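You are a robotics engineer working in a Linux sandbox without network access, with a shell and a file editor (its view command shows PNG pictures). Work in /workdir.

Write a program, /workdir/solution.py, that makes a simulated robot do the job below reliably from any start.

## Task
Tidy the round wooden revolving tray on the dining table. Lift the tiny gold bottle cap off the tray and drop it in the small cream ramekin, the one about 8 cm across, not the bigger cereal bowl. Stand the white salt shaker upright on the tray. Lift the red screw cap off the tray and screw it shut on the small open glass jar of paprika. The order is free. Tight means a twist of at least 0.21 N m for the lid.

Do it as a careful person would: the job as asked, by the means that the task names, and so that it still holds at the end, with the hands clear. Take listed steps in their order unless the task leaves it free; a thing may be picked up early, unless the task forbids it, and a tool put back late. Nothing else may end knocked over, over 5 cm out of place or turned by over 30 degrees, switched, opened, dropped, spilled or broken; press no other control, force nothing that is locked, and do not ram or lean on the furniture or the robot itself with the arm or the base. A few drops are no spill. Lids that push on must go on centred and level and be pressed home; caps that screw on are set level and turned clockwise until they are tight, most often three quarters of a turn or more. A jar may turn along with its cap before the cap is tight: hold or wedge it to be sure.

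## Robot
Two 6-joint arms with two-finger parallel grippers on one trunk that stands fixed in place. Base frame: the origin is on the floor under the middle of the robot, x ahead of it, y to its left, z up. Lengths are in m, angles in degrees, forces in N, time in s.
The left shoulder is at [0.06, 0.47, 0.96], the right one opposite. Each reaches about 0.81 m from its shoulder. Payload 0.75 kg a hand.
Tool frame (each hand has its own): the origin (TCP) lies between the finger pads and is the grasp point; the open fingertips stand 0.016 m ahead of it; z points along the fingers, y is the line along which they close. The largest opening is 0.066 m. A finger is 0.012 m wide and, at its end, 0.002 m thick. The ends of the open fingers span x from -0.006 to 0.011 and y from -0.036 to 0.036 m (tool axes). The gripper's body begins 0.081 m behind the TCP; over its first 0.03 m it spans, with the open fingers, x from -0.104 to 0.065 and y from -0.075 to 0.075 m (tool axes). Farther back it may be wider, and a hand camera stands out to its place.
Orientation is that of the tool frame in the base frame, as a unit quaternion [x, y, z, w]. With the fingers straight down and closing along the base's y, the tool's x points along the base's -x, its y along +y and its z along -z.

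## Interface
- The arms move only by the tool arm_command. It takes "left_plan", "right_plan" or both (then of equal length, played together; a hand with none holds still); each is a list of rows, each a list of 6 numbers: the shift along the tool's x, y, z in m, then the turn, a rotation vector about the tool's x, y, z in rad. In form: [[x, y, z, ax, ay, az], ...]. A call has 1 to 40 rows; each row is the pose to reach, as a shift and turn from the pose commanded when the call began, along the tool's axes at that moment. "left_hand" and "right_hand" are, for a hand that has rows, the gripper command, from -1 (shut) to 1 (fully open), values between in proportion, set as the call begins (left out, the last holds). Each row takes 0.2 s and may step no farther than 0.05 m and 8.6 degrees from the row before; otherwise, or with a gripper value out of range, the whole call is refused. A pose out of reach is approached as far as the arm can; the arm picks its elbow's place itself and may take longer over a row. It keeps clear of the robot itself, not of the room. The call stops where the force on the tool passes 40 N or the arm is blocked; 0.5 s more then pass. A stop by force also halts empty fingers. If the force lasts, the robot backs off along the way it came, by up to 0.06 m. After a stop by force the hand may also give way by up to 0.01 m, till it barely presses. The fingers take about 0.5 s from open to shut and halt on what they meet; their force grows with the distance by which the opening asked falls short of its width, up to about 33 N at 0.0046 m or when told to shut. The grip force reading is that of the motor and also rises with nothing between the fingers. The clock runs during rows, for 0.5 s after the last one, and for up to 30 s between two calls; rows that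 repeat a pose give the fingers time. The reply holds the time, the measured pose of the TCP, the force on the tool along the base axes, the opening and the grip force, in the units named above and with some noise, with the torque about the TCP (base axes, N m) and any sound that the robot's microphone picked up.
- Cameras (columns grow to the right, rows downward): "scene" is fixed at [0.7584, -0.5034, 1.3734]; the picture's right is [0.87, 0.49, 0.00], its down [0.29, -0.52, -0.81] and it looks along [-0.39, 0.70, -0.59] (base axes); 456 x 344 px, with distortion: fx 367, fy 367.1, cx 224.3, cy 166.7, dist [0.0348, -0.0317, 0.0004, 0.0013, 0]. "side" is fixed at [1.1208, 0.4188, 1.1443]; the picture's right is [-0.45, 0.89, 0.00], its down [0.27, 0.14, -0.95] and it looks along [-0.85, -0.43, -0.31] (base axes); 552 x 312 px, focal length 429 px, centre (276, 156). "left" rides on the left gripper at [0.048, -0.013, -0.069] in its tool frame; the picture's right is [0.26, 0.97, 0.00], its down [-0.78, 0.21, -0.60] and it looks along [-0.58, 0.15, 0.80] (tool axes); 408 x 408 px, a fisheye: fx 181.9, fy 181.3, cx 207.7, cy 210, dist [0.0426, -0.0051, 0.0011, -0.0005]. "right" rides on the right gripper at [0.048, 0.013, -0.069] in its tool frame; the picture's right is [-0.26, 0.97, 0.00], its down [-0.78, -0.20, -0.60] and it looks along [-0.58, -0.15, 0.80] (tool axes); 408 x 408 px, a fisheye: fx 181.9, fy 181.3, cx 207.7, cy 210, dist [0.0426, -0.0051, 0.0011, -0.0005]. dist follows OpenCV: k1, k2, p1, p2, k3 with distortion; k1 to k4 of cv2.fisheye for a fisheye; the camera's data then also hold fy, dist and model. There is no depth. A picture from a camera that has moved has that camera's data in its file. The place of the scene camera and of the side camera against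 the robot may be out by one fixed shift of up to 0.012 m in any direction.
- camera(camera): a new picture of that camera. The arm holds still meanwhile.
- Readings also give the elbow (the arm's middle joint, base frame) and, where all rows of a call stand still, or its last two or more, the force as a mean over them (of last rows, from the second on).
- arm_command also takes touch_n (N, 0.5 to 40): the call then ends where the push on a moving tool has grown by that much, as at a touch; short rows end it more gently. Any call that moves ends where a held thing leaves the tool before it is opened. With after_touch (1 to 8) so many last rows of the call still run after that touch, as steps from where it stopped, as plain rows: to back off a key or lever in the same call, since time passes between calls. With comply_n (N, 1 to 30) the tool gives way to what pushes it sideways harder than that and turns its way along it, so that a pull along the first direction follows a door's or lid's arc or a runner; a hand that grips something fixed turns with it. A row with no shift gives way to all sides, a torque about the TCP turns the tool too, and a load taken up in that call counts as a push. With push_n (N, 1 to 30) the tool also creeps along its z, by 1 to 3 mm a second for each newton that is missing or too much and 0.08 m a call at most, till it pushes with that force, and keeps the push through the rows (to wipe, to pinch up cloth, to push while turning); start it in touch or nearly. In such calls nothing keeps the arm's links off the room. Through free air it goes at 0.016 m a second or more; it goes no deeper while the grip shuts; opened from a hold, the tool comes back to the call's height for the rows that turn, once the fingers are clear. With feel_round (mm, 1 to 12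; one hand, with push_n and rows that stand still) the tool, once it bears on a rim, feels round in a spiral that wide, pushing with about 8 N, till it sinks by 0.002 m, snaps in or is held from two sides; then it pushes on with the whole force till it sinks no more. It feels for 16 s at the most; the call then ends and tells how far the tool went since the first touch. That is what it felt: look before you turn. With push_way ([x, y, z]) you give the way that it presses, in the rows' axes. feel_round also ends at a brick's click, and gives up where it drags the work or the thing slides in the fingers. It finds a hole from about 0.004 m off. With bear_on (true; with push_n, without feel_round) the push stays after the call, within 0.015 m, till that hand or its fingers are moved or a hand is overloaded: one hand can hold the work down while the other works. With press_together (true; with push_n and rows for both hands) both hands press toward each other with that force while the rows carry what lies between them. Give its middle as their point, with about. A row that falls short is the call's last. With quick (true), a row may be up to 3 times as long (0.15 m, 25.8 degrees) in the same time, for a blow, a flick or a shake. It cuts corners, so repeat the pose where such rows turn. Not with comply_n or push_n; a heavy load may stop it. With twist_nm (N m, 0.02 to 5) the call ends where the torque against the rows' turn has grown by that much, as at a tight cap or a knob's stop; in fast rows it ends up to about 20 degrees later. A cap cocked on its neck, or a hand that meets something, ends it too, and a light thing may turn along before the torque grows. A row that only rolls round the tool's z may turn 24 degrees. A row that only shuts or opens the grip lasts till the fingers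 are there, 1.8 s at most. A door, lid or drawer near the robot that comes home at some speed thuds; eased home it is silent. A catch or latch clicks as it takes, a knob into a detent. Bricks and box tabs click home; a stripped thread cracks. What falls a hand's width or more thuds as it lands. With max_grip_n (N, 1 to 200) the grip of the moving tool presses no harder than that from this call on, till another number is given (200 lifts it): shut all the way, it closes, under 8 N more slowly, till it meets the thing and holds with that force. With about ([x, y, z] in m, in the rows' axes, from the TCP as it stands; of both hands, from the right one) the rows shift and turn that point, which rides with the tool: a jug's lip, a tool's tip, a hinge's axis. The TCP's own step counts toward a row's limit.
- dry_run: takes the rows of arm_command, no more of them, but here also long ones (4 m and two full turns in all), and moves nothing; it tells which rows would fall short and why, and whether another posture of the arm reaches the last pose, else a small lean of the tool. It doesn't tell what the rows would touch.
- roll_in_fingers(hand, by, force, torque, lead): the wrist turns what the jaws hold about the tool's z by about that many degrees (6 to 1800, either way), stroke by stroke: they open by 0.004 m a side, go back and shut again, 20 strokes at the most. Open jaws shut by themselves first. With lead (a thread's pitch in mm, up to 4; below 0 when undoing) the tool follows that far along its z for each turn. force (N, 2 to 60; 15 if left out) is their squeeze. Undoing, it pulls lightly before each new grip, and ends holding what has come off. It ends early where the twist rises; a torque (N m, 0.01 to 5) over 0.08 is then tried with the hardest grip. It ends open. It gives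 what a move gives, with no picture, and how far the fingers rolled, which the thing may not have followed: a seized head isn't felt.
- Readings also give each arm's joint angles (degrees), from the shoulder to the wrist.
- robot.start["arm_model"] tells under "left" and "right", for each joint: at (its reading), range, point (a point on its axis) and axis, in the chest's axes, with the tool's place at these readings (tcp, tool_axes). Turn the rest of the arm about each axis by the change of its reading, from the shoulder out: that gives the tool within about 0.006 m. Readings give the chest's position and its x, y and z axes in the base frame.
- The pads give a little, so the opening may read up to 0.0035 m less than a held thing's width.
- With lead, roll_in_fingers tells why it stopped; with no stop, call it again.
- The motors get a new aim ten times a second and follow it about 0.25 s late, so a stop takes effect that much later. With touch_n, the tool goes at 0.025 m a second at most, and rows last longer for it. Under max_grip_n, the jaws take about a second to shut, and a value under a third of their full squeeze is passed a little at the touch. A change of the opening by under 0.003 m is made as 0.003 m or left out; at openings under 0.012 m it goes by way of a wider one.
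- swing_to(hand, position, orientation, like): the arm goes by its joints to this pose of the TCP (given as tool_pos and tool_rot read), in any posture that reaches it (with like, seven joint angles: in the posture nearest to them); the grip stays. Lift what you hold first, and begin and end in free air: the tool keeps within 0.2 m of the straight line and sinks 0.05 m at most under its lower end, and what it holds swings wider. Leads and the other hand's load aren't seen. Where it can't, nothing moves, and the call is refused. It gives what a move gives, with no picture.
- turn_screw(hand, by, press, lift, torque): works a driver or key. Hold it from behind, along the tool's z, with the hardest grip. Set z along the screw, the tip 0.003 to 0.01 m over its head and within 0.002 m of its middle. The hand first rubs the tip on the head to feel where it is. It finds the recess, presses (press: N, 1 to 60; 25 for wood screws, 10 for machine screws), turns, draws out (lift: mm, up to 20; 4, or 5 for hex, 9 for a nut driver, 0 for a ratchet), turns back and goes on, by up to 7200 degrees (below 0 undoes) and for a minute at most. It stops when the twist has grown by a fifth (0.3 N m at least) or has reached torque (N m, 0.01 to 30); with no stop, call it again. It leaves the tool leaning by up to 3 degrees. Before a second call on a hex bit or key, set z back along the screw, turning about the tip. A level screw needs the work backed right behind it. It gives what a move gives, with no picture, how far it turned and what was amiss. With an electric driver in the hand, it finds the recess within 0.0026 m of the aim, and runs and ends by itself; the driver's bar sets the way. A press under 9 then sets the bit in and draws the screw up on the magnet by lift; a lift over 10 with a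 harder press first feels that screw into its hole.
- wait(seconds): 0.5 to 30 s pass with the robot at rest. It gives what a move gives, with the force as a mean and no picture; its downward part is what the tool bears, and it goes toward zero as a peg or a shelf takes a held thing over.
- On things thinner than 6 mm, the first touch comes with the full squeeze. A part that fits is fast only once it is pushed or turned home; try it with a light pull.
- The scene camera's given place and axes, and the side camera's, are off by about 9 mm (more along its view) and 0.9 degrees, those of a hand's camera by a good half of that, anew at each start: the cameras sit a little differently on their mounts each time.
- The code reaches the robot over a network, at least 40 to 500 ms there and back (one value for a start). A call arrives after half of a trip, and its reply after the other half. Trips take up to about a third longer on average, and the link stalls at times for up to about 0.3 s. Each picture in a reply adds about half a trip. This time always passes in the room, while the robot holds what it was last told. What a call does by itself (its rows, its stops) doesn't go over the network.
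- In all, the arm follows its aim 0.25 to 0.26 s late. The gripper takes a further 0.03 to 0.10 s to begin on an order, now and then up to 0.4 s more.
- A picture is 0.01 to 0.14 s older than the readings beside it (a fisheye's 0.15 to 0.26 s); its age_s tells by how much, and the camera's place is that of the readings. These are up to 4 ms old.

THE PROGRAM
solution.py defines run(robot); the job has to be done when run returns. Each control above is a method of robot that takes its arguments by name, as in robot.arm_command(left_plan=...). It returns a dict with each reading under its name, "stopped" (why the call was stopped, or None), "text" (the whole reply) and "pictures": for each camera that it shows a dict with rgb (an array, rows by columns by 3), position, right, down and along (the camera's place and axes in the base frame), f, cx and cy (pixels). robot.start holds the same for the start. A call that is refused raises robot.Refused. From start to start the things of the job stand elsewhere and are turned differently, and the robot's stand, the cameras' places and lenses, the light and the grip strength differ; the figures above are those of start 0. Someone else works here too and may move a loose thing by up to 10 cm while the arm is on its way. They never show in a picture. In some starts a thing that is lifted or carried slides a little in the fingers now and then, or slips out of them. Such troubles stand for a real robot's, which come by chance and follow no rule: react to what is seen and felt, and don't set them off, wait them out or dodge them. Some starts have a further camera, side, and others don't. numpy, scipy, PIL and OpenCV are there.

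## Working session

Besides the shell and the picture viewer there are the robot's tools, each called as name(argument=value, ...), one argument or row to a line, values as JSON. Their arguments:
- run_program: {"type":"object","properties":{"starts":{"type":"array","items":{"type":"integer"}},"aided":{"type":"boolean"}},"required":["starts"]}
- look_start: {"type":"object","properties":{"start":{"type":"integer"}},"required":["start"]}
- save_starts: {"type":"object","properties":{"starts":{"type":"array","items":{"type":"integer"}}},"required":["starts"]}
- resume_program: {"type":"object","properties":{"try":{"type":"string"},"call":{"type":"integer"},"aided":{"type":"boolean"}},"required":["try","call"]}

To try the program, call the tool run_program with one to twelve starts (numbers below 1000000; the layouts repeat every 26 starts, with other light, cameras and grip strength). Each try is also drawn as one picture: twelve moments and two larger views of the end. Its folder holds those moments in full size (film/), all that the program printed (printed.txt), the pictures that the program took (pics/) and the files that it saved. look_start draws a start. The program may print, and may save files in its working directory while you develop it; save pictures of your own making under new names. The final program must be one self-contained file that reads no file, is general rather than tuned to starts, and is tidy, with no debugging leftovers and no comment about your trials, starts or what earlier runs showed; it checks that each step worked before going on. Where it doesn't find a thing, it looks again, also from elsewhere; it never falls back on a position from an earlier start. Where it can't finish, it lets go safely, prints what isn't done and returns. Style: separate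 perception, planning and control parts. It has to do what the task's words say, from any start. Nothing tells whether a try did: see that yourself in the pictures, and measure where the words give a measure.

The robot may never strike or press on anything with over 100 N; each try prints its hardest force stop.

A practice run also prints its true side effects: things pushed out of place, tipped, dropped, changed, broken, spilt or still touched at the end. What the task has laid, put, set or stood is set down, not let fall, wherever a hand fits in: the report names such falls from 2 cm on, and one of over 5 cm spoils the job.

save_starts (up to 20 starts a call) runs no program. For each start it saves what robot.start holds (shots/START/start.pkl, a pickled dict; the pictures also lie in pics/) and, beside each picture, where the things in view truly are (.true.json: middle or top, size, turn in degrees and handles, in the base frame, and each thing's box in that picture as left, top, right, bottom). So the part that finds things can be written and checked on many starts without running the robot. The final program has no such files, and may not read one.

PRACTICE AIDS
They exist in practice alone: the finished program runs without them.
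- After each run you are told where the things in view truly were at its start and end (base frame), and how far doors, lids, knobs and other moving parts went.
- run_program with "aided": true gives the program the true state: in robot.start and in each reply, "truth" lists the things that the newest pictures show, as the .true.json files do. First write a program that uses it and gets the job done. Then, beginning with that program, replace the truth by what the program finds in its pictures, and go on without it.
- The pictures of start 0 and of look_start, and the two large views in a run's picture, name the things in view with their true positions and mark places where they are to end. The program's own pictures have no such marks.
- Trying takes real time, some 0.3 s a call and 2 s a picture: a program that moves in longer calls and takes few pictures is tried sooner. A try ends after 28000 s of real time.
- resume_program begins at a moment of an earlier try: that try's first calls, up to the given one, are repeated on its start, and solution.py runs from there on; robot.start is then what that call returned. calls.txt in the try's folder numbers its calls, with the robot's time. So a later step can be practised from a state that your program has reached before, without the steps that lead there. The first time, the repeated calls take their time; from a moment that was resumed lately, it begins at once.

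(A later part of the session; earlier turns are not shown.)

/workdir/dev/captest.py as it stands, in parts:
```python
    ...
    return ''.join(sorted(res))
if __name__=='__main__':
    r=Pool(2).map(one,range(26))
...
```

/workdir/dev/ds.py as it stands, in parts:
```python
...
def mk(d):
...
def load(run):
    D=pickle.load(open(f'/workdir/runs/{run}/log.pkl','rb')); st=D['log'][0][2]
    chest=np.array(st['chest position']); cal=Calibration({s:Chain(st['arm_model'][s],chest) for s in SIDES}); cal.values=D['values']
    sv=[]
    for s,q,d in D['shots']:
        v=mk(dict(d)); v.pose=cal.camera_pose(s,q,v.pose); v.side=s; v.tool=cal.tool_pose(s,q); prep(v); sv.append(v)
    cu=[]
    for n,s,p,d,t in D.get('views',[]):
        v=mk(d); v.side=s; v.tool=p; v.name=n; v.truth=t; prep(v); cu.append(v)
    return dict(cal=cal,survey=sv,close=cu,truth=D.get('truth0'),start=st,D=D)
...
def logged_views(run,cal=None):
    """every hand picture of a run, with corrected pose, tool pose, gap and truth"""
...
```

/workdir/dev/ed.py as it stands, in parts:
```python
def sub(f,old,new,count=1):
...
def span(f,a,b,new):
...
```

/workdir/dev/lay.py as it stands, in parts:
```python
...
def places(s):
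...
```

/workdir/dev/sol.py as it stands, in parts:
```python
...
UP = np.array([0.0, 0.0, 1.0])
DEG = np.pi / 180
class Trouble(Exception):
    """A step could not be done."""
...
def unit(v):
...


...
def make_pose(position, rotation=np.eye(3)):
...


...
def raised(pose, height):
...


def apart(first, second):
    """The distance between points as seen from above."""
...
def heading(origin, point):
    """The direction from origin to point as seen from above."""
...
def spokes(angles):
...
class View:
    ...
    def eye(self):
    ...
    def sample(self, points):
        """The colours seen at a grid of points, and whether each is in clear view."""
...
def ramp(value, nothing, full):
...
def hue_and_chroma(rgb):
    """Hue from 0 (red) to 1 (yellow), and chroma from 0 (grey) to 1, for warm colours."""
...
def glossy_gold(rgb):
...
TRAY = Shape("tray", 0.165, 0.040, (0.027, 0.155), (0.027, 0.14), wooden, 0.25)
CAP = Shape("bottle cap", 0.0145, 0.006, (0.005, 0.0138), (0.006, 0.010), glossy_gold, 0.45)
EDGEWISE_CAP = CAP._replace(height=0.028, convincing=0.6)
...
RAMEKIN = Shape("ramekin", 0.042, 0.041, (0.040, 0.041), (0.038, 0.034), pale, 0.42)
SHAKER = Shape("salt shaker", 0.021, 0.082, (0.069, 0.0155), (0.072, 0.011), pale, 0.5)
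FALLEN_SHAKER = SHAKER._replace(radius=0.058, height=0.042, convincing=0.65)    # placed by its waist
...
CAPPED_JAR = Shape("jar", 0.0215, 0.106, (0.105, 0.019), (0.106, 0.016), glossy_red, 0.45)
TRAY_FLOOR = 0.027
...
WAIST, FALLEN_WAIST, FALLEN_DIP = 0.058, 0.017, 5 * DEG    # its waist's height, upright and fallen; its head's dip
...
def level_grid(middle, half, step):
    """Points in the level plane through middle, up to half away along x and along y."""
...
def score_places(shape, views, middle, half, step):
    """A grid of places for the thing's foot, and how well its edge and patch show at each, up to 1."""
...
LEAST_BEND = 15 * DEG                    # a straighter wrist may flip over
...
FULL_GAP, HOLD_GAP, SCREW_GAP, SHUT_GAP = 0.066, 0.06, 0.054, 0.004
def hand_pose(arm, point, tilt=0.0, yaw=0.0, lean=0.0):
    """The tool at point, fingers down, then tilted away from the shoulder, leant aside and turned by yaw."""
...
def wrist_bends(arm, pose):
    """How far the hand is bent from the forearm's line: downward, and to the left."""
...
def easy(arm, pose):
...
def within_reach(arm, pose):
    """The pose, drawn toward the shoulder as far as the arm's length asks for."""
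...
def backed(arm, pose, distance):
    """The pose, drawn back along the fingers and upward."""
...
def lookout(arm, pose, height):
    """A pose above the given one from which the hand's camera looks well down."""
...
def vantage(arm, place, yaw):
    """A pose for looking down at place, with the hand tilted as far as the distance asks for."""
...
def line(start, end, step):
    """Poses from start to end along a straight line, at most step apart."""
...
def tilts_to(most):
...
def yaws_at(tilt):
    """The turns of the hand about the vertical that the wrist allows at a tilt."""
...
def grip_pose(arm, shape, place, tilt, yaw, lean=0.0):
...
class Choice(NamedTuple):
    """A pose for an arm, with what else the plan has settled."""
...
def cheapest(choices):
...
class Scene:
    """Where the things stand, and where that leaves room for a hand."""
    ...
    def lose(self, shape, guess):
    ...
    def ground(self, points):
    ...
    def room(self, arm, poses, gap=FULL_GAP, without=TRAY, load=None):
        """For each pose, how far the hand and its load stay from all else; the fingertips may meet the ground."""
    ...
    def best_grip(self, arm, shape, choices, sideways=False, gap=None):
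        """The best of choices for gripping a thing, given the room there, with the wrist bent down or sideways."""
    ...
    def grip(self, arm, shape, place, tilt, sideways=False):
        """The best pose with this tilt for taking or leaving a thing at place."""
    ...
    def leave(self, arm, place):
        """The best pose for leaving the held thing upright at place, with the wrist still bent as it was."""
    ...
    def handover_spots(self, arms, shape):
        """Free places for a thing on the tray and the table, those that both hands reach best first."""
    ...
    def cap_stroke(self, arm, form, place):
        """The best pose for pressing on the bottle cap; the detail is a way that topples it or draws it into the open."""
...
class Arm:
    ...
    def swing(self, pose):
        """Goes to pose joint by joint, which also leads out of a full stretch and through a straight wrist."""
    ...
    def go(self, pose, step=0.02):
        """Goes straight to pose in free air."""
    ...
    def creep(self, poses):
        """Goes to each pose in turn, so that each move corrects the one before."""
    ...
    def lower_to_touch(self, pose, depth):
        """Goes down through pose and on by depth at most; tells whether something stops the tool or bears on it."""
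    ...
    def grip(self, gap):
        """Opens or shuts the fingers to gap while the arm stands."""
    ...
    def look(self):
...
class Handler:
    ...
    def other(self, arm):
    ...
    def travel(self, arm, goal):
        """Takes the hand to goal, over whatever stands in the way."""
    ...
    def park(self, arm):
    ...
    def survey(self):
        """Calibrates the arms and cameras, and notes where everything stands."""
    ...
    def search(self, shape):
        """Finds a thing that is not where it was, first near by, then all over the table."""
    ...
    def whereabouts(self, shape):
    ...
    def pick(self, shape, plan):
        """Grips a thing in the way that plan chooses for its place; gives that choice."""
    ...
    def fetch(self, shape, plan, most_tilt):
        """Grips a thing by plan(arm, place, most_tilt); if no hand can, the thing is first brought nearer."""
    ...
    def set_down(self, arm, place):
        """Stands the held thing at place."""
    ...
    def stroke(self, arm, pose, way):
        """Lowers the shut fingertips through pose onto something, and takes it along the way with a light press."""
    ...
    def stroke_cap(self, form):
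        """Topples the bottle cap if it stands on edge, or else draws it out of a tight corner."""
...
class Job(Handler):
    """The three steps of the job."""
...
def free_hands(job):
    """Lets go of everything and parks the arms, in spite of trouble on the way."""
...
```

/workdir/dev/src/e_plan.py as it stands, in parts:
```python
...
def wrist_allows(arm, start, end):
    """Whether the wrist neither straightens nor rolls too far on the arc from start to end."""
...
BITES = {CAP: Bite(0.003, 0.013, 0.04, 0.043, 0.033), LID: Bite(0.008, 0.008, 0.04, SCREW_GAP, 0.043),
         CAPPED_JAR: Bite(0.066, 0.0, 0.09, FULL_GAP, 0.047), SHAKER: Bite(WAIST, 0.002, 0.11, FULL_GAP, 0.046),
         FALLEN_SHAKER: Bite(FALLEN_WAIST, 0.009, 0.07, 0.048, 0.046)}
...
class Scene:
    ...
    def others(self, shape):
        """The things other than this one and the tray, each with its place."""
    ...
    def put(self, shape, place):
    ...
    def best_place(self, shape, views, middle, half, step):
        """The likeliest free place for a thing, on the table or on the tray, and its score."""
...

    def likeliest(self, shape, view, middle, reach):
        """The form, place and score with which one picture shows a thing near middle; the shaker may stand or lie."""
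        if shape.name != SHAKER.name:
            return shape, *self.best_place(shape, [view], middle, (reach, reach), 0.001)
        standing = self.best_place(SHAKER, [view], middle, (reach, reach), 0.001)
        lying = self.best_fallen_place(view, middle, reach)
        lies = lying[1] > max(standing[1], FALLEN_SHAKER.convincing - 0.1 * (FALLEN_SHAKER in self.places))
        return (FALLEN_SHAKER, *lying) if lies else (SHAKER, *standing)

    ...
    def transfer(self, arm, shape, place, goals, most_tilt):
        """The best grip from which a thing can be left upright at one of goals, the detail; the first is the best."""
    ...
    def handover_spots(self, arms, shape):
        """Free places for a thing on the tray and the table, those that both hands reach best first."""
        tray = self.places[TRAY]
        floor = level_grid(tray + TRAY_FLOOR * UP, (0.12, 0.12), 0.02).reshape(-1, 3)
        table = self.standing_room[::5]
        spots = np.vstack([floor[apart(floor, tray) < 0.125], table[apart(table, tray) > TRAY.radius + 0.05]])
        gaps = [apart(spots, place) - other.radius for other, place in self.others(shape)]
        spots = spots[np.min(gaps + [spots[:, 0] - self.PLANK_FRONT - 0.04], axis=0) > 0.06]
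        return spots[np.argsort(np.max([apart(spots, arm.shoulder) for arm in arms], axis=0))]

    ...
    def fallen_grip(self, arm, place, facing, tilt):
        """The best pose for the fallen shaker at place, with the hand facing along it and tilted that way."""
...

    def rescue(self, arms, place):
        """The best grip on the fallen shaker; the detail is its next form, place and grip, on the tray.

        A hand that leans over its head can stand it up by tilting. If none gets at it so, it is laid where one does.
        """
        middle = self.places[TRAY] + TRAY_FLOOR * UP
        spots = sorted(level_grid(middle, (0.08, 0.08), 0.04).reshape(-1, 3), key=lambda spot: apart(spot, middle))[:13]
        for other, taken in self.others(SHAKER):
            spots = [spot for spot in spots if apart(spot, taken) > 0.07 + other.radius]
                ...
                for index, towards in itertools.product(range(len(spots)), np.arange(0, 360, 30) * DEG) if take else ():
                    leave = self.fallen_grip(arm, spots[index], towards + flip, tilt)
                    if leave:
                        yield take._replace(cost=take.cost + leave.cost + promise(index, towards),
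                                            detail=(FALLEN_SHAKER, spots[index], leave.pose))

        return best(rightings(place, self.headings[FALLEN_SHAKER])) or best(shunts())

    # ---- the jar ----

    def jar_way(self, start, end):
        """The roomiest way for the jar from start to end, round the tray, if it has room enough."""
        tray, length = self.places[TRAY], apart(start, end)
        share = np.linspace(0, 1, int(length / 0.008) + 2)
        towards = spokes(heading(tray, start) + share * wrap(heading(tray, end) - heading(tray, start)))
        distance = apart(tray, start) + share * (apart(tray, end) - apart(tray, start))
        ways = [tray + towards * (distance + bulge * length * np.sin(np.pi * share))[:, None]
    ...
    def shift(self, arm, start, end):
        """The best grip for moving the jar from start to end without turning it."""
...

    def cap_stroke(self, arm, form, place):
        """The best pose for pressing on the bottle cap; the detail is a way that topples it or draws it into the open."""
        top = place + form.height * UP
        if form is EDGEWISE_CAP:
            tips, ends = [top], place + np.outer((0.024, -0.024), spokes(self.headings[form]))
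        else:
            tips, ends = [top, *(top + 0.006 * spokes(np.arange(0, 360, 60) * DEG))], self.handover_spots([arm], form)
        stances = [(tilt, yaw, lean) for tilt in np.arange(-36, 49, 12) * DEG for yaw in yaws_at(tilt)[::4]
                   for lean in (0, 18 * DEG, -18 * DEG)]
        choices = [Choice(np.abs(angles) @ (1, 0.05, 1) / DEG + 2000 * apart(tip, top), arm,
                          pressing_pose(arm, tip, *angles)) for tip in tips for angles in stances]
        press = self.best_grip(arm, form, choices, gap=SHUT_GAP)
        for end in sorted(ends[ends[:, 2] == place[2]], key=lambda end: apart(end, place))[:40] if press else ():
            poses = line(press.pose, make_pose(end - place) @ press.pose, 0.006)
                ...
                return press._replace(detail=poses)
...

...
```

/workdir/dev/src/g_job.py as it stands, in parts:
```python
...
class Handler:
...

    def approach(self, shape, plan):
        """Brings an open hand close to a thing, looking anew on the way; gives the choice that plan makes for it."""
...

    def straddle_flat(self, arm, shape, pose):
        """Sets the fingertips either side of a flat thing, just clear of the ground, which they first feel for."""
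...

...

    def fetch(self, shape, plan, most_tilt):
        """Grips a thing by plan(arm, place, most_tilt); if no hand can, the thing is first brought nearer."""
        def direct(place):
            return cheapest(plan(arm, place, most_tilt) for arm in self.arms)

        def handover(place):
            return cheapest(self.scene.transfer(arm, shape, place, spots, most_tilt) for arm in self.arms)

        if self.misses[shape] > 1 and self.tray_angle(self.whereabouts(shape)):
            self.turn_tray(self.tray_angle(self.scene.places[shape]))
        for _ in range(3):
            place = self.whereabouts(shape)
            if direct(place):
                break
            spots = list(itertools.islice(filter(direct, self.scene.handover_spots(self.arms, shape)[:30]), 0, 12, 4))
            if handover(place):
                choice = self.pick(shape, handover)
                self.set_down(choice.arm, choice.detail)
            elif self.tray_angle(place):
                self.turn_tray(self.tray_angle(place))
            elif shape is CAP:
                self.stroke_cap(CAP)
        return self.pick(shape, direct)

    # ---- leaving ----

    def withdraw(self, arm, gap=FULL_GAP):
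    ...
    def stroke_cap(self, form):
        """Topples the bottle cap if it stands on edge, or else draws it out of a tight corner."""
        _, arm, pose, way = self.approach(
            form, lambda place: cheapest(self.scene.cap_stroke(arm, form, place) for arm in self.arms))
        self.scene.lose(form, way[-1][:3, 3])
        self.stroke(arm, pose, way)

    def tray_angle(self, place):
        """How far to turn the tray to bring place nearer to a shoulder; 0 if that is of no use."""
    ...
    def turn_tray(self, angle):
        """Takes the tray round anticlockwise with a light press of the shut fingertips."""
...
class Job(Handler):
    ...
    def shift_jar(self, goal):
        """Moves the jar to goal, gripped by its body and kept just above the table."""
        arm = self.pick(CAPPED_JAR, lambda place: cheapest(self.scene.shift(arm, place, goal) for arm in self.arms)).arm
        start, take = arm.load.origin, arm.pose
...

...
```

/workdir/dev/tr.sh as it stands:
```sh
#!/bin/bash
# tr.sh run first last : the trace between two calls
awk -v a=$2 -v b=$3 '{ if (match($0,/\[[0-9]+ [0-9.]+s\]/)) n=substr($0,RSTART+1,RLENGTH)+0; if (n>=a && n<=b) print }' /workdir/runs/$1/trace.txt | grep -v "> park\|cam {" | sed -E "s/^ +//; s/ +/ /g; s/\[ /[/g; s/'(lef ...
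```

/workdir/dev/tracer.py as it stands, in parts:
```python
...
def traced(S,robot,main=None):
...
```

```bash
cd /workdir/dev; ./tr.sh 042_start216 182 203 130 | cut -c1-110
```

```text
[182 325.0s] arm16 l p[627.1 288.2 89.7] t21 y21 l-0 F[10 -4 -5] T-0.01 g25.5 
[183 328.3s] arm12 l p[634.5 81.5 74.2] t56 y35 l0 F[-17 17 6] T0.05 g25.5 
[184 329.9s] arm3 l p[633.5 86.1 73.7] t55 y35 l1 F[19 -19 -11] T-0.01 g25.5 
[185 331.4s] arm3 l p[635.5 83. 65.2] t56 y35 l-0 F[-16 16 8] T0.07 g25.5 
[186 332.9s] arm2 l p[635.9 82. 67.1] t56 y35 l0 F[-16 18 6] T-0.04 g25.5 
[187 334.3s] arm2 l p[636.5 81.3 64.3] t56 y35 l-0 F[-6 7 5] T0.01 g25.5 
[188 335.6s] arm2 l p[636.8 80. 64.5] t56 y35 l-0 F[0 -1 4] T0.04 g25.5 
[189 337.0s] arm2 l p[636.6 80. 62.6] t56 y35 l-0 F[-4 5 5] T0.03 g25.5 
[190 338.4s] arm2 l p[636.2 80.3 59.6] t56 y35 l-0 F[-5 5 4] T0.01 g25.5 
[191 339.7s] arm2 l p[635.7 80.7 54. ] t56 y35 l0 F[-16 16 8] T0.05 g25.5 
[192 341.1s] arm2 l p[636.8 79.8 53.8] t56 y35 l-0 F[-16 17 8] T0.03 g25.5 
[193 342.5s] arm2 l p[637.3 79.3 53.8] t56 y35 l-0 F[-15 16 10] T0.07 g25.5 
[194 343.7s] arm1 l p[638.9 77.9 57.7] t57 y35 l-0 F[-9 11 0] T-0.04 g25.5 
[195 345.2s] arm2 {h: 0.3} l p[639.3 77.8 58.9] t57 y35 l-0 F[-3 3 -2] T-0.03 g42.6 
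[196 347.0s] arm4 l p[622.9 77.9 87.6] t57 y35 l-0 F[20 -18 -10] T0.03 g42.6 
[197 348.8s] arm4 l p[623.9 76.1 130. ] t58 y35 l-0 F[2 0 -8] T-0.04 g42.6 
[198 350.4s] arm2 {h: 1.0} l p[624.6 76. 132.6] t58 y35 l-0 F[7 -5 -7] T0.04 g65.5 
[199 352.7s] arm6 l p[624.7 74.8 199.7] t59 y35 l-0 F[0 -1 -9] T-0.07 g65.5 
[200 354.2s] arm3 l p[626.5 79.4 201.1] t56 y30 l0 F[19 -20 -4] T-0.05 g65.5 
[201 356.8s] arm8 l p[634.9 89.6 201.6] t39 y-0 l1 F[-25 16 -3] T-0.06 g65.5 
[203 359.9s] arm7 l p[602.3 65.5 197.7] t40 y28 l0 F[-21 22 -4] T0.02 g65.5 
```

```bash
cd /workdir/dev; cat > exp5.py <<'E'
"""dev: stands the cap on edge on purpose, takes pictures, topples it by the truth, drags it"""
import sys; sys.path.insert(0,'/workdir/dev')
import sol as S, tracer, numpy as np
from sol import *
def tr(rec):
    t=rec.truth['bottle cap']; return t['centre'],t.get('tilt'),t['yaw']
def stand_on_edge(job,rec,rng,on_tray):
    sc=job.scene; T=sc.places[TRAY]
    def plan(p):
        ch=[Choice(abs(y),a,grip_pose(a,CAP,p,-36*DEG,y)) for a in job.arms for y in yaws_at(33*DEG)]
        return cheapest(sc.best_grip(a,CAP,[c for c in ch if c.arm is a]) for a in job.arms)
    if not plan(job.whereabouts(CAP)):
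        arm=job.fetch(CAP,lambda a,p,m: cheapest(sc.grip(a,CAP,p,t) for t in tilts_to(m)),42).arm
        spots=sorted(sc.handover_spots([arm],CAP),key=lambda s: abs(apart(s,arm.shoulder)-0.36))
        job.set_down(arm,next(s for s in spots if plan(s) and sc.leave(arm,s)))
    arm=job.pick(CAP,plan).arm
    for n in range(4000):
        p=np.r_[rng.uniform((0.25,-0.5),(0.6,0.5)),0]; p[2]=sc.ground(p)
        if n<3000 and (p[2]>0)!=on_tray: continue
        if p[2]==0 and apart(sc.standing_room,p).min()>0.008 or 0.135<apart(p,T)<0.185: continue
        y=rng.uniform(-25,25)*DEG; pose=hand_pose(arm,p+0.0145*UP,53*DEG,y)@make_pose(-0.013*UP)
        if easy(arm,raised(pose,0.03)) and wrist_bends(arm,pose)[0]<-LEAST_BEND and sc.room(arm,[pose,raised(pose,.03),backed(arm,pose,.03)],0.043,CAP).min()>0.001: break
    else: print('no lay'); raise Trouble('no lay')
    arm.go(within_reach(arm,raised(arm.pose,0.17))); arm.swing(raised(pose,0.18)); arm.creep(raised(pose,h) for h in (0.05,0.025,0.015)); arm.lower_to_touch(pose,0.008); arm.grip(0.043); arm.load=None
    arm.go(backed(arm,arm.pose,0.03)); arm.go(raised(arm.pose,0.04)); arm.grip(FULL_GAP); sc.lose(CAP,p); job.park(arm)
    return p,heading(arm.shoulder,p)+y,arm
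def main(rec):
    job=Job(rec); job.survey(); sc=job.scene; rng=np.random.default_rng(int(abs(rec.start['left_force'][0]*1000+rec.start['right_force'][1]*77+rec.start['right_tool_pos'][1]*1e4)))
    job.search(RAMEKIN)
    for k in range(3):
      try:
        p,h,arm=stand_on_edge(job,rec,rng,k==1)
        for yaw in (0,70,-70):
            job.travel(arm,vantage(arm,p+np.r_[rng.normal(0,0.04,2),0],yaw*DEG)); arm.look()
        c,tilt,yaw=tr(rec); print('[%d] stood'%len(rec.log),c,tilt,yaw,'h%.0f'%(h/DEG))
        if tilt==90:
            p=np.r_[c[:2],sc.ground(np.array(c))]; sc.headings[EDGEWISE_CAP]=h
            ch=cheapest(sc.cap_stroke(a,EDGEWISE_CAP,p) for a in job.arms)
            if not ch: print('no stroke'); break
            arm=ch.arm; job.park(job.other(arm))
            for z in (0.09,0.04): job.travel(arm,lookout(arm,ch.pose,z)); arm.look()
            job.stroke(arm,ch.pose,ch.detail); arm.look(); print('[%d] toppled'%len(rec.log),tr(rec))
        job.search(CAP)
        if sc.places[CAP][2]==0:
            c=tr(rec)[0]; sc.cap_stroke=lambda a,f,p,g=Scene.cap_stroke: (lambda ch: ch and ch._replace(detail=line(ch.pose,make_pose(0.05*unit((ch.detail[-1]-ch.pose)[:3,3]))@ch.pose,0.006)))(g(sc,a,f,p))
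            job.stroke_cap(CAP); del sc.cap_stroke; job.search(CAP); print('[%d] dragged %.0f of 50'%(len(rec.log),1000*apart(np.array(c),np.array(tr(rec)[0]))))
      except Trouble: free_hands(job)
    free_hands(job)
def run(robot): tracer.traced(S,robot,main)
E
cp exp5.py ../solution.py
```

```text
(no output)
```

run_program(
  starts=[220,222,225,214],
  aided=true,
)

```text
start 220: the program ran to its end; ended at 414 s after 296 calls; force stops 0; side effects: none; picture: runs/043_start220/film.png
truly, at the start (base frame, m): bottle cap middle [0.561, 0.039, 0.78], turned -176.0 degrees; ramekin middle [0.297, 0.351, 0.77], turned 48.0 degrees; salt shaker middle [0.561, -0.062, 0.791], turned 6.0 degrees; middle of the revolving tray top [0.51, 0.126, 0.777], turned 45.0 degrees; spice jar middle [0.252, 0.235, 0.8], turned -36.0 degrees; lid middle [0.425, 0.141, 0.786], turned 45.0 degrees; revolving tray top middle [0.51, 0.126, 0.772], turned to -0.0 degrees (shut 0.0, open 360.0); blue dish cloth middle [0.621, 0.438, 0.751], its own corners [[0.843, 0.448, 0.751], [0.62, 0.652, 0.752], [0.41, 0.432, 0.751], [0.633, 0.227, 0.751]], 100% lying open
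truly, at the end (base frame, m): bottle cap middle [0.419, 0.137, 0.798], turned 137.0 degrees; ramekin middle [0.297, 0.351, 0.77], turned 48.0 degrees; salt shaker middle [0.561, -0.062, 0.791], turned 6.0 degrees; middle of the revolving tray top [0.51, 0.126, 0.777], turned 49.0 degrees; spice jar middle [0.252, 0.235, 0.8], turned -36.0 degrees
truly, parts that move: revolving tray top turns from 0 (shut) to 360 (open) degrees: -0 at the start, -0 to 3.8 on the way, 3.8 at the end
[183] stood [0.42, 0.139, 0.808] 90 71.0 h-19
[205] toppled ([0.419, 0.137, 0.798], 0, 137.0)
[251] T: the bottle cap is not to be seen
[296] T: the bottle cap is not to be seen
calls 297 pics 90 time 414

start 222: the program ran to its end; ended at 401 s after 290 calls; force stops 0; side effects: none; picture: runs/043_start222/film.png
truly, at the start (base frame, m): bottle cap middle [0.569, 0.09, 0.78], turned 102.0 degrees; ramekin middle [0.354, 0.314, 0.77], turned 88.0 degrees; salt shaker middle [0.629, -0.2, 0.791], turned -28.0 degrees; middle of the revolving tray top [0.593, 0.044, 0.777], turned 45.0 degrees; spice jar middle [0.332, 0.106, 0.8], turned -146.0 degrees; lid middle [0.508, 0.058, 0.786], turned 45.0 degrees; revolving tray top middle [0.593, 0.044, 0.772], turned to -0.0 degrees (shut 0.0, open 360.0)
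truly, at the end (base frame, m): 
truly, parts that move: revolving tray top turns from 0 (shut) to 360 (open) degrees: -0 at the start, -2.9 to -0 on the way, -2.8 at the end
[186] stood [0.536, 0.113, 0.79] 90 57.0 h-33
[206] toppled ([0.529, 0.118, 0.78], 180, 35.0)
calls 290 pics 47 time 401

start 225: the program ran to its end; ended at 262 s after 132 calls; force stops 0; side effects: crown cap was dragged, not carried; picture: runs/043_start225/film.png
truly, at the start (base frame, m): bottle cap middle [0.615, -0.065, 0.78], turned 32.0 degrees; ramekin middle [0.344, 0.356, 0.77], turned -169.0 degrees; salt shaker middle [0.626, -0.145, 0.791], turned 140.0 degrees; middle of the revolving tray top [0.589, 0.047, 0.777], turned 45.0 degrees; spice jar middle [0.29, 0.188, 0.8], turned 37.0 degrees; lid middle [0.504, 0.062, 0.786], turned 45.0 degrees; blue dish cloth middle [0.621, 0.438, 0.751], its own corners [[0.843, 0.448, 0.751], [0.619, 0.652, 0.752], [0.41, 0.432, 0.751], [0.633, 0.228, 0.751]], 100% lying open; revolving tray top middle [0.589, 0.047, 0.772], turned to -0.0 degrees (shut 0.0, open 360.0)
truly, at the end (base frame, m): bottle cap middle [0.478, 0.017, 0.78], turned -55.0 degrees; ramekin middle [0.344, 0.356, 0.77], turned -169.0 degrees; salt shaker middle [0.626, -0.145, 0.791], turned 140.0 degrees; middle of the revolving tray top [0.589, 0.047, 0.777], turned -43.0 degrees; spice jar middle [0.29, 0.188, 0.8], turned 37.0 degrees
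truly, parts that move: revolving tray top turns from 0 (shut) to 360 (open) degrees: -0 at the start, -87.9 to 1.7 on the way, -87.9 at the end
[46] T: no hand gets at the bottle cap
[94] T: the bottle cap is not found twice in one place
[129] T: the bottle cap is not found twice in one place
calls 133 pics 36 time 262

start 214: the program ran to its end; ended at 621 s after 336 calls; force stops 0; side effects: none; picture: runs/043_start214/film.png
truly, at the start (base frame, m): bottle cap middle [0.405, -0.269, 0.78], turned 30.0 degrees; ramekin middle [0.434, 0.075, 0.77], turned -170.0 degrees; salt shaker middle [0.436, -0.476, 0.791], turned -126.0 degrees; middle of the revolving tray top [0.45, -0.238, 0.777], turned 0.0 degrees; spice jar middle [0.501, -0.018, 0.8], turned 68.0 degrees; lid middle [0.4, -0.168, 0.786], turned 0.0 degrees; revolving tray top middle [0.45, -0.238, 0.772], turned to -0.0 degrees (shut 0.0, open 360.0)
truly, at the end (base frame, m): bottle cap middle [0.466, -0.123, 0.79], turned 138.0 degrees; ramekin middle [0.434, 0.075, 0.77], turned -170.0 degrees; salt shaker middle [0.436, -0.476, 0.791], turned -126.0 degrees; middle of the revolving tray top [0.45, -0.238, 0.777], turned -6.0 degrees; spice jar middle [0.501, -0.018, 0.8], turned 68.0 degrees; mug middle [0.413, -0.696, 0.796], turned -160.0 degrees; revolving tray top middle [0.45, -0.238, 0.772], turned to -6.3 degrees (shut 0.0, open 360.0); lid middle [0.408, -0.163, 0.786], turned -6.0 degrees
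truly, parts that move: revolving tray top turns from 0 (shut) to 360 (open) degrees: -0 at the start, -6.3 to 0.6 on the way, -6.3 at the end
[70] T: a move was stopped (stopped in row 5 (right hand): the held thing left the tool; the commanded pose 
[169] stood [0.455, -0.122, 0.79] 90 137.0 h47
[190] T: the fingertips met nothing to press on
[334] T: the bottle cap is not found twice in one place
calls 337 pics 96 time 621
```

```bash
cd /workdir/dev; ./tr.sh 043_start225 62 80 120 | grep -v "> search\|> look_r\|= look_r"; echo; ./tr.sh 043_start214 169 200 110 | grep -v "> search\|> look_r\|= look_r"; echo;  ./tr.sh 043_start222 192 206 110; tail -5 ../runs/043_start222/trace.txt | cut -c1-150
```

```text
[62 119.5s] arm3 l p[538.4 124.2 97. ] t24 y0 l0 F[6 -6 -8] T-0.06 g65.9 
[63 121.8s] arm9 l p[480.8 27.3 134.5] t16 y37 l0 F[-21 26 -4] T-0.10 g65.9 
[64 123.0s] arm3 l p[474.9 19.5 132.5] t15 y40 l0 F[-22 28 -4] T-0.06 g65.9 
= best_place(bottle cap) -> ([472. 14. 27.] 0.649) err [-6. -3.]
[66 127.7s] arm17 l p[316.3 462.6 330.7] t1 y2 l-1 F[13 -2 6] T0.02 g65.9 
[67 128.9s] arm3 l p[307.4 471. 328.6] t0 y-0 l-1 F[12 -1 5] T-0.01 g65.9 
[68 132.9s] arm17 r p[469.5 6.3 77.6] t17 y-25 l-1 F[-16 -21 0] T-0.04 g65.9 
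[69 134.1s] arm3 r p[469.7 9.8 80.2] t17 y-25 l-0 F[-7 -11 0] T0.09 g65.9 
= best_place(bottle cap) -> ([483. 13. 27.] 0.888) err [5. -4.]
[71 135.9s] arm3 r p[469.1 9.2 82.7] t17 y-25 l-0 F[-6 -6 -1] T0.01 g65.9 
[72 140.1s] arm18 r p[320.9 -460.5 331.7] t2 y-1 l0 F[11 2 4] T-0.05 g65.9 
[73 141.3s] arm3 r p[310.2 -467.9 330.6] t1 y-0 l0 F[11 2 4] T-0.06 g65.9 
[74 145.3s] arm17 l p[478.7 15.6 79.1] t14 y30 l1 F[-22 27 0] T-0.04 g65.9 
[75 146.5s] arm3 l p[479. 13.5 79.4] t15 y30 l0 F[11 -14 0] T-0.02 g65.9 
= best_place(bottle cap) -> ([470. 14. 27.] 0.747) err [-8. -3.]
[77 148.4s] arm3 l p[479.2 13. 85.9] t14 y31 l0 F[-13 15 -5] T-0.02 g65.9 
[78 152.2s] arm16 l p[319.4 464.1 330.4] t1 y1 l-0 F[13 -2 6] T0.04 g65.9 
[79 153.4s] arm3 l p[310. 471.1 329.4] t0 y-0 l-0 F[13 -2 6] T-0.00 g65.9 
[80 157.4s] arm17 r p[465.1 6. 75.1] t20 y-35 l-1 F[-16 -22 2] T-0.02 g65.9 

[169 311.7s] arm12 r p[458. -121.5 166. ] t0 y-10 l0 F[-17 -16 -2] T0.01 g66.0 
[170 313.2s] arm3 r p[455.7 -122.8 160.2] t-0 y-10 l0 F[19 18 0] T-0.00 g66.0 
[172 315.5s] arm3 r p[454.3 -122.8 159.8] t-0 y-10 l0 F[20 18 0] T-0.01 g66.0 
[173 317.4s] arm5 r p[454. -122.3 110.6] t-0 y-10 l-0 F[3 2 6] T-0.02 g66.0 
> stroke(right P[455. -122. 71.])
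[175 319.8s] arm2 {h: -0.88} r p[453.7 -122.7 109. ] t-0 y-10 l-0 F[4 4 4] T0.02 g3.1 
[176 321.5s] arm3 r p[454.7 -121.9 90.3] t0 y-10 l0 F[-3 -3 3] T-0.02 g3.1 
[177 323.2s] arm3 r p[454.7 -122. 83. ] t-0 y-10 l-0 F[2 3 5] T0.08 g3.1 
[178 324.5s] arm2 r p[454.5 -122.4 81.5] t-0 y-10 l-0 F[3 3 4] T-0.02 g3.1 
[179 325.9s] arm2 r p[454.4 -122.7 77.8] t-0 y-10 l-0 F[-1 0 5] T-0.01 g3.1 
[180 327.2s] arm2 r p[454.6 -122.4 75.5] t0 y-10 l-0 F[3 3 4] T-0.03 g3.1 
[181 328.6s] arm2 r p[454.6 -122.5 72.6] t0 y-10 l-0 F[3 3 5] T-0.01 g3.1 
[182 330.0s] arm2 r p[454.7 -122.7 69.5] t-0 y-10 l-0 F[2 1 5] T-0.01 g3.1 
[183 331.4s] arm2 r p[454.8 -122.7 66.9] t-0 y-10 l-0 F[3 3 5] T0.02 g3.1 
[184 332.7s] arm2 r p[454.4 -122.8 63.7] t-0 y-10 l-0 F[2 1 4] T-0.01 g3.1 
[185 334.0s] arm2 r p[454.6 -123. 61.3] t-0 y-10 l-0 F[-6 -4 5] T-0.01 g3.1 
[186 335.3s] arm2 r p[455.4 -122.3 61. ] t0 y-10 l0 F[0 1 6] T-0.02 g3.1 
[187 336.8s] arm2 r p[454.5 -122.7 56.4] t-0 y-10 l-0 F[-1 -1 5] T-0.02 g3.1 
[188 338.1s] arm2 r p[454.9 -122.7 53.4] t-0 y-10 l-0 F[-1 -1 4] T-0.01 g3.1 
[189 340.1s] arm5 r p[454.8 -122. 105.4] t-0 y-10 l0 F[-1 -2 -8] T-0.01 g3.1 
[190 341.9s] arm2 {h: 1.0} r p[455.1 -121.4 107.2] t-0 y-10 l0 F[-1 0 -7] T0.12 g66.0 
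TROUBLE in stroke(right P[455. -122. 71.]): the fingertips met nothing to press on
> let_go()
[191 343.5s] arm3 r p[455.3 -121.3 115.5] t-0 y-10 l0 F[8 7 -5] T-0.04 g66.0 
[192 347.0s] arm13 r p[318.4 -464.5 334.2] t1 y-0 l-0 F[13 2 5] T-0.00 g66.0 
[193 348.5s] arm3 r p[309. -470.1 333.3] t1 y0 l-0 F[11 2 5] T-0.00 g66.0 
[194 352.2s] arm13 r p[452.3 -125.1 194.7] t-1 y-0 l0 F[-16 -17 -4] T0.01 g66.0 
= best_place(bottle cap) -> ([586.5 -78.5 0. ] 0.173) err [120.5 44.5]
[196 354.6s] arm3 r p[450.2 -123.5 198. ] t-2 y-0 l0 F[-6 -7 -8] T0.03 g66.0 
[197 357.9s] arm11 r p[453.9 -125.8 191.4] t-0 y70 l1 F[19 18 3] T-0.05 g66.0 
= best_place(bottle cap) -> ([585.5 -3.5 0. ] 0.166) err [119.5 119.5]
[199 360.3s] arm3 r p[454. -126.2 198.5] t-0 y70 l1 F[-3 -3 -8] T-0.00 g66.0 
[200 365.3s] arm20 r p[455.1 -125.5 202. ] t0 y-70 l0 F[1 0 1] T-0.03 g66.0 

[192 277.7s] arm2 {h: -0.88} l p[531.3 116.1 105.4] t12 y0 l0 F[7 -4 4] T0.00 g3.4 
[193 278.9s] arm3 l p[532.8 113.8 90.4] t12 y0 l-0 F[0 0 5] T-0.03 g3.4 
[194 280.1s] arm3 l p[534.4 115.3 83.7] t12 y-0 l-0 F[3 -2 5] T-0.02 g3.4 
[195 281.3s] arm2 l p[533.2 116. 80.3] t12 y-0 l-0 F[3 -1 4] T-0.07 g3.4 
[196 282.3s] arm2 l p[533.3 115.3 77.9] t12 y-0 l-0 F[4 -1 5] T0.01 g3.4 
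[197 283.4s] arm2 l p[532.7 115.5 75.6] t12 y-0 l-0 F[4 -2 6] T-0.01 g3.4 
[198 284.4s] arm2 l p[532.5 115.6 73.4] t12 y-0 l-0 F[4 -2 6] T0.01 g3.4 
[199 285.4s] arm2 l p[532.3 115.7 72.1] t12 y-0 l0 F[-9 8 6] T-0.01 g3.7 
[200 286.5s] arm2 l p[533.8 114.5 72.4] t13 y-0 l0 F[1 0 9] T-0.07 g3.7 
[201 287.7s] arm3 l p[533. 115.5 71.7] t13 y-0 l0 F[14 -8 15] T-0.05 g3.7 
[202 289.5s] arm6 l p[508.1 132.1 60.3] t10 y0 l-0 F[20 -13 -5] T-0.10 g3.4 
[203 291.2s] arm5 l p[507.2 131.8 109.7] t10 y1 l-0 F[1 0 -7] T0.02 g3.4 
[204 292.8s] arm2 {h: 1.0} l p[507.4 131.6 111.8] t10 y1 l-0 F[0 0 -8] T-0.01 g65.7 
> search(bottle cap)
> look_round(bottle cap)
[206 294.9s] arm6 l p[506.6 131.2 186.2] t10 y1 l-0 F[0 -1 -8] T0.04 g65.7 
      [286 395.6s] arm2 {'left_hand': 1.0} l p[452.  479.   71.9] t-36 y1 l-0 F[ 4  0 -8] T0.02 g66.0  
   [287 398.0s] arm9  l p[452.  479.3 202. ] t-36 y1 l0 F[ 1 -1 -8] T0.02 g66.0  
   [288 400.1s] arm7  l p[321.9 471.6 336.4] t-3 y-0 l-0 F[12  1  6] T-0.03 g66.0  
   [289 401.4s] arm3  l p[308.8 470.7 334. ] t0 y-0 l-0 F[12  2  7] T-0.03 g66.0  
> let_go()
```

```bash
cd /workdir/dev; cat > /tmp/e6.py <<'E'
from ed import *
span('g_job.py','''    def approach(self''','''    def straddle_flat''','''    def choose(self, plan, place):
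        """The better of the choices that plan(arm, place) makes for the two arms."""
        return cheapest(plan(arm, place) for arm in self.arms)

    def approach(self, shape, plan):
        """Brings an open hand close to a thing, looking anew on the way; gives the choice that plan makes for it."""
        close, arm = BITES[shape].look, None    # an arm that has seen the thing in its place keeps the work if it can
        for looks in range(6):
            expected = self.whereabouts(shape)
            choice = arm and plan(arm, expected) or self.choose(plan, expected)
            if not choice:
                if not looks:
                    self.scene.lose(shape, expected)
                raise Trouble(f"no hand gets at the {shape.name}")
            height = close if arm else max(close, 0.09)
            self.park(self.other(choice.arm))
            self.travel(choice.arm, lookout(choice.arm, choice.pose, height))
            view = choice.arm.look()
            disturbed = self.scene.notice_neighbours(shape, view)
            place = self.spot(shape, view)
            if place is None:
                self.search(shape)
            elif height == close and np.linalg.norm(place - expected) < 0.006 and not disturbed:
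                return choice._replace(pose=make_pose(place - expected) @ choice.pose)
            arm = choice.arm if place is not None and apart(place, expected) < 0.02 else None
        raise Trouble(f"the {shape.name} is not found twice in one place")

''')
span('g_job.py','''    def fetch(self''','''    # ---- leaving''','''    def fetch(self, shape, plan, most_tilt):
        """Grips a thing by plan(arm, place, most_tilt); if no hand can, the thing is first brought nearer."""
        def direct(arm, place):
            return plan(arm, place, most_tilt)

        def handover(arm, place):
            return self.scene.transfer(arm, shape, place, spots, most_tilt)

        if self.misses[shape] > 1 and self.tray_angle(self.whereabouts(shape)):
            self.turn_tray(self.tray_angle(self.scene.places[shape]))
        for _ in range(3):
            place = self.whereabouts(shape)
            if self.choose(direct, place):
                break
            free = self.scene.free_spots(self.arms, shape)[:30]
            spots = list(itertools.islice((spot for spot in free if self.choose(direct, spot)), 0, 12, 4))
            if self.choose(handover, place):
                choice = self.pick(shape, handover)
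                self.set_down(choice.arm, choice.detail)
            elif self.tray_angle(place):
                self.turn_tray(self.tray_angle(place))
            elif shape is CAP:
                self.stroke_cap(CAP)
        return self.pick(shape, direct)

''')
sub('e_plan.py','handover_spots','free_spots',2)
sub('e_plan.py','those that both hands reach best first','those that all the arms reach best first')
sub('g_job.py','''        _, arm, pose, way = self.approach(
            form, lambda place: cheapest(self.scene.cap_stroke(arm, form, place) for arm in self.arms))
''','''        _, arm, pose, way = self.approach(form, functools.partial(self.scene.cap_stroke, form))
''')
sub('e_plan.py','def cap_stroke(self, arm, form, place):','def cap_stroke(self, form, arm, place):')
sub('g_job.py','''self.pick(CAPPED_JAR, lambda place: cheapest(self.scene.shift(arm, place, goal) for arm in self.arms)).arm''','''self.pick(CAPPED_JAR, lambda arm, place: self.scene.shift(arm, place, goal)).arm''')
span('e_plan.py','''    def rescue(self''','''    # ---- the jar''','''    def rescue(self, arms, taker, place):
        """The best grip of taker on the fallen shaker; the detail is its next form, place and grip, on the tray.

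        A hand that leans over its head can stand it up by tilting. Else it is laid where one of arms gets at it so.
        """
        middle = self.places[TRAY] + TRAY_FLOOR * UP
        spots = sorted(level_grid(middle, (0.08, 0.08), 0.04).reshape(-1, 3), key=lambda spot: apart(spot, middle))[:13]
        for other, taken in self.others(SHAKER):
            spots = [spot for spot in spots if apart(spot, taken) > 0.07 + other.radius]

        @functools.cache
        def stands(arm, tilt):
            return [(spot, leave) for spot in spots for sideways in (False, True)
                    if (leave := self.grip(arm, SHAKER, spot, tilt + 90 * DEG + FALLEN_DIP, sideways))]

        def best(choices):
            return next((choice for choice in sorted(choices, key=lambda choice: choice.cost)
                         if wrist_allows(choice.arm, raised(choice.pose, 0.06), choice.detail[2])), None)

        def rightings(arm, place, towards):
            for tilt in np.arange(-35, -19, 5) * DEG:
                take = self.fallen_grip(arm, place, towards, tilt)
                for spot, leave in stands(arm, tilt) if take else ():
                    yield take._replace(cost=take.cost + leave.cost + 200 * apart(spot, middle),
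                                        detail=(SHAKER, spot, leave.pose))

        @functools.cache
        def promise(index, towards):
            nearest = min(apart(spots[index], arm.shoulder) for arm in arms)
            return 100 * nearest + (500 if any(best(rightings(arm, spots[index], towards)) for arm in arms) else 700)

        def shunts(towards):
            for flip, tilt in itertools.product((0, np.pi), np.arange(-30, 56, 10) * DEG):
                takes = {skew: self.fallen_grip(taker, place, towards + flip + skew * DEG, tilt) for skew in (0, -15, 15)}
                take = cheapest(take._replace(cost=take.cost + 2 * abs(skew)) for skew, take in takes.items() if take)
                for index, laid in itertools.product(range(len(spots)), np.arange(0, 360, 30) * DEG) if take else ():
                    leave = self.fallen_grip(taker, spots[index], laid + flip, tilt)
                    if leave:
                        yield take._replace(cost=take.cost + leave.cost + promise(index, laid),
                                            detail=(FALLEN_SHAKER, spots[index], leave.pose))

        towards = self.headings[FALLEN_SHAKER]
        return best(rightings(taker, place, towards)) or best(shunts(towards))

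''')
sub('e_plan.py','''    def likeliest(self''','''    def notice_neighbours(self, shape, view):
        """Notes if a picture shows that a loose thing near this one has been moved; tells whether it does."""
        for other, place in self.others(shape):
            if other in (RAMEKIN, SHAKER) and apart(place, self.places[shape]) < 0.16:
                seen, score = self.best_place(other, [view], place, (0.11, 0.11), 0.001)
                if score > 1.2 * other.convincing and apart(seen, place) > 0.015:
                    self.put(other, seen)
                    return True
        return False

    def likeliest(self''')
E
PYTHONPATH=/workdir/dev:$PYTHONPATH python3 /tmp/e6.py; ./build.sh; rm -f /tmp/*.png; cat > /tmp/g1.py <<'E'
from ds import *
out=[]
for run in ('041_start211','043_start222','043_start214'):
    V=logged_views(run); L=pickle.load(open(f'/workdir/runs/{run}/log.pkl','rb'))['log']
    for v in V:
        t=[t for t in L[v.call][2].get('truth') or [] if t['name']=='bottle cap']
        if t and t[0].get('tilt')==90 and v.gap>0.05:
            c=np.array(t[0]['centre'])-0.75*UP
            if apart(v.eye,c)<0.17: out.append((run,v.call,v.__dict__,c,t[0]['yaw']))
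pickle.dump(out,open('/workdir/dev/edge.pkl','wb')); print(len(out)); T=[]
for run,n,d,c,yaw in out[:40]:
    v=mk(d); rgb,_=v.sample(level_grid(c,(0.03,0.03),0.0005)); cv2.putText(rgb,'%s %d %.0f'%(run[-3:],n,1000*v.eye[2]),(0,10),0,0.35,(0,0,0)); T.append(rgb)
T+=[T[0]*0]*(-len(T)%10)
cv2.imwrite('/tmp/edge.png',np.vstack([np.hstack(T[i:i+10]) for i in range(0,len(T),10)])[...,::-1])
E
PYTHONPATH=/workdir/dev:$PYTHONPATH python3 /tmp/g1.py
```

```text
19
```

View /tmp/edge.png

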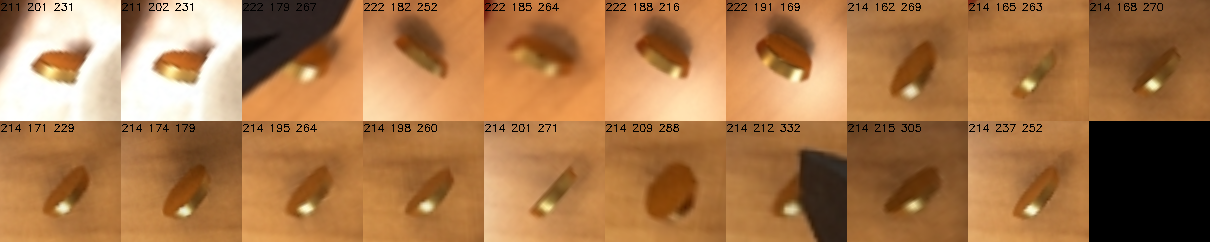

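```bash
cd /workdir/dev; cat > /tmp/g2.py <<'E'
from ds import *
import time
RIM=np.arange(0,360,15)*DEG
def edgewise_fit(view, feet, towards, margin):
    axis=spokes(towards); rim=np.outer(np.cos(RIM),np.cross(axis,UP))+np.outer(np.sin(RIM),UP)
    middles=feet[:,None]+CAP.edge[1]*UP
    outward=unit(np.cross(np.cross(axis,rim),middles-view.eye))
    outward*=np.sign((outward*rim).sum(-1,keepdims=True))
    outline=middles+CAP.edge[1]*rim+CAP.height/2*np.sign(outward@axis)[...,None]*axis
    (inner,seen),(outer,clear)=(view.sample(outline+way*margin*outward) for way in (-1,1))
    step=np.linalg.norm(outer.astype(float)-inner,axis=-1)
    hue,chroma=hue_and_chroma(inner)
    return (seen*clear*step/(step+15)).mean(1), (seen*ramp(chroma-hue_and_chroma(outer)[1],0.0,0.1)).mean(1),(seen*glossy_gold(inner)).mean(1)
def score(*a):
    s,c,g=edgewise_fit(*a); return s*g*np.sqrt(c) if MODE else s*g
def find(view,places):
    def best(places,towards,margin):
        sc=score(view,places,towards,margin); return sc.max(),places[sc.argmax()],towards
    rough=sorted((best(places,t,0.0025) for t in np.arange(0,180,15)*DEG),key=lambda f:-f[0])
    return max((best(level_grid(p,(0.004,0.004),0.001).reshape(-1,3),t+c,0.0013) for _,p,t in rough[:6] for c in np.arange(-9,10,3)*DEG),key=lambda f:f[0])
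def search(v,mid,tray,reach=0.12):
    P=level_grid(mid*(1,1,0),(reach,reach),0.003).reshape(-1,3); P[:,2]=TRAY_FLOOR*(apart(P,tray)<TRAY.radius); return find(v,P)
TR={'211':(0.45,-0.227,0),'222':(0.593,0.044,0),'214':(0.45,-0.238,0)}
if __name__=='__main__':
  for run,n,d,c,yaw in pickle.load(open('/workdir/dev/edge.pkl','rb')):
    v=mk(d); o=[]
    for MODE in (0,1):
        t=time.time(); s,p,h=search(v,c,np.array(TR[run[-3:]])); o.append('%.2f err%3.0f dh%4.0f'%(s,1000*apart(p,c),(h/DEG-yaw)%180-90))
    fl=score_places(CAP,[v],c-0.013*UP,(0.02,0.02),0.001)[1].max()
    print(run[-3:],n,' | '.join(o),'flat %.2f'%fl,'%.1fs'%(time.time()-t))
E
PYTHONPATH=/workdir/dev:$PYTHONPATH python3 /tmp/g2.py
```

```text
211 201 0.64 err 14 dh  49 | 0.57 err  3 dh  -2 flat 0.27 0.7s
211 202 0.66 err 13 dh  52 | 0.56 err  3 dh   7 flat 0.27 0.6s
222 179 0.47 err103 dh -66 | 0.33 err 95 dh -45 flat 0.03 0.6s
222 182 0.76 err156 dh   6 | 0.67 err155 dh   3 flat 0.15 0.6s
222 185 0.58 err142 dh -24 | 0.45 err153 dh   0 flat 0.17 0.6s
222 188 0.81 err153 dh   3 | 0.74 err153 dh   3 flat 0.21 0.6s
222 191 0.54 err  3 dh   9 | 0.53 err  3 dh   0 flat 0.20 0.6s
214 162 0.62 err117 dh  64 | 0.54 err  6 dh  -2 flat 0.13 0.6s
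214 165 0.59 err109 dh  -8 | 0.45 err  8 dh   1 flat 0.11 0.6s
214 168 0.62 err115 dh  34 | 0.48 err  7 dh   1 flat 0.10 0.6s
214 171 0.64 err118 dh  79 | 0.55 err  6 dh   1 flat 0.13 0.6s
214 174 0.62 err133 dh  82 | 0.54 err  6 dh  -2 flat 0.14 0.6s
214 195 0.57 err113 dh  84 | 0.57 err  6 dh   0 flat 0.11 0.6s
214 198 0.58 err107 dh -15 | 0.54 err  7 dh   0 flat 0.13 0.6s
214 201 0.70 err104 dh  27 | 0.66 err  8 dh   0 flat 0.10 0.6s
214 209 0.55 err  5 dh   0 | 0.53 err  6 dh  -3 flat 0.19 0.6s
214 212 0.50 err109 dh  45 | 0.37 err109 dh -12 flat 0.06 0.6s
214 215 0.56 err109 dh -30 | 0.49 err  6 dh   0 flat 0.08 0.6s
214 237 0.67 err105 dh  39 | 0.56 err  7 dh  -3 flat 0.11 0.6s
```

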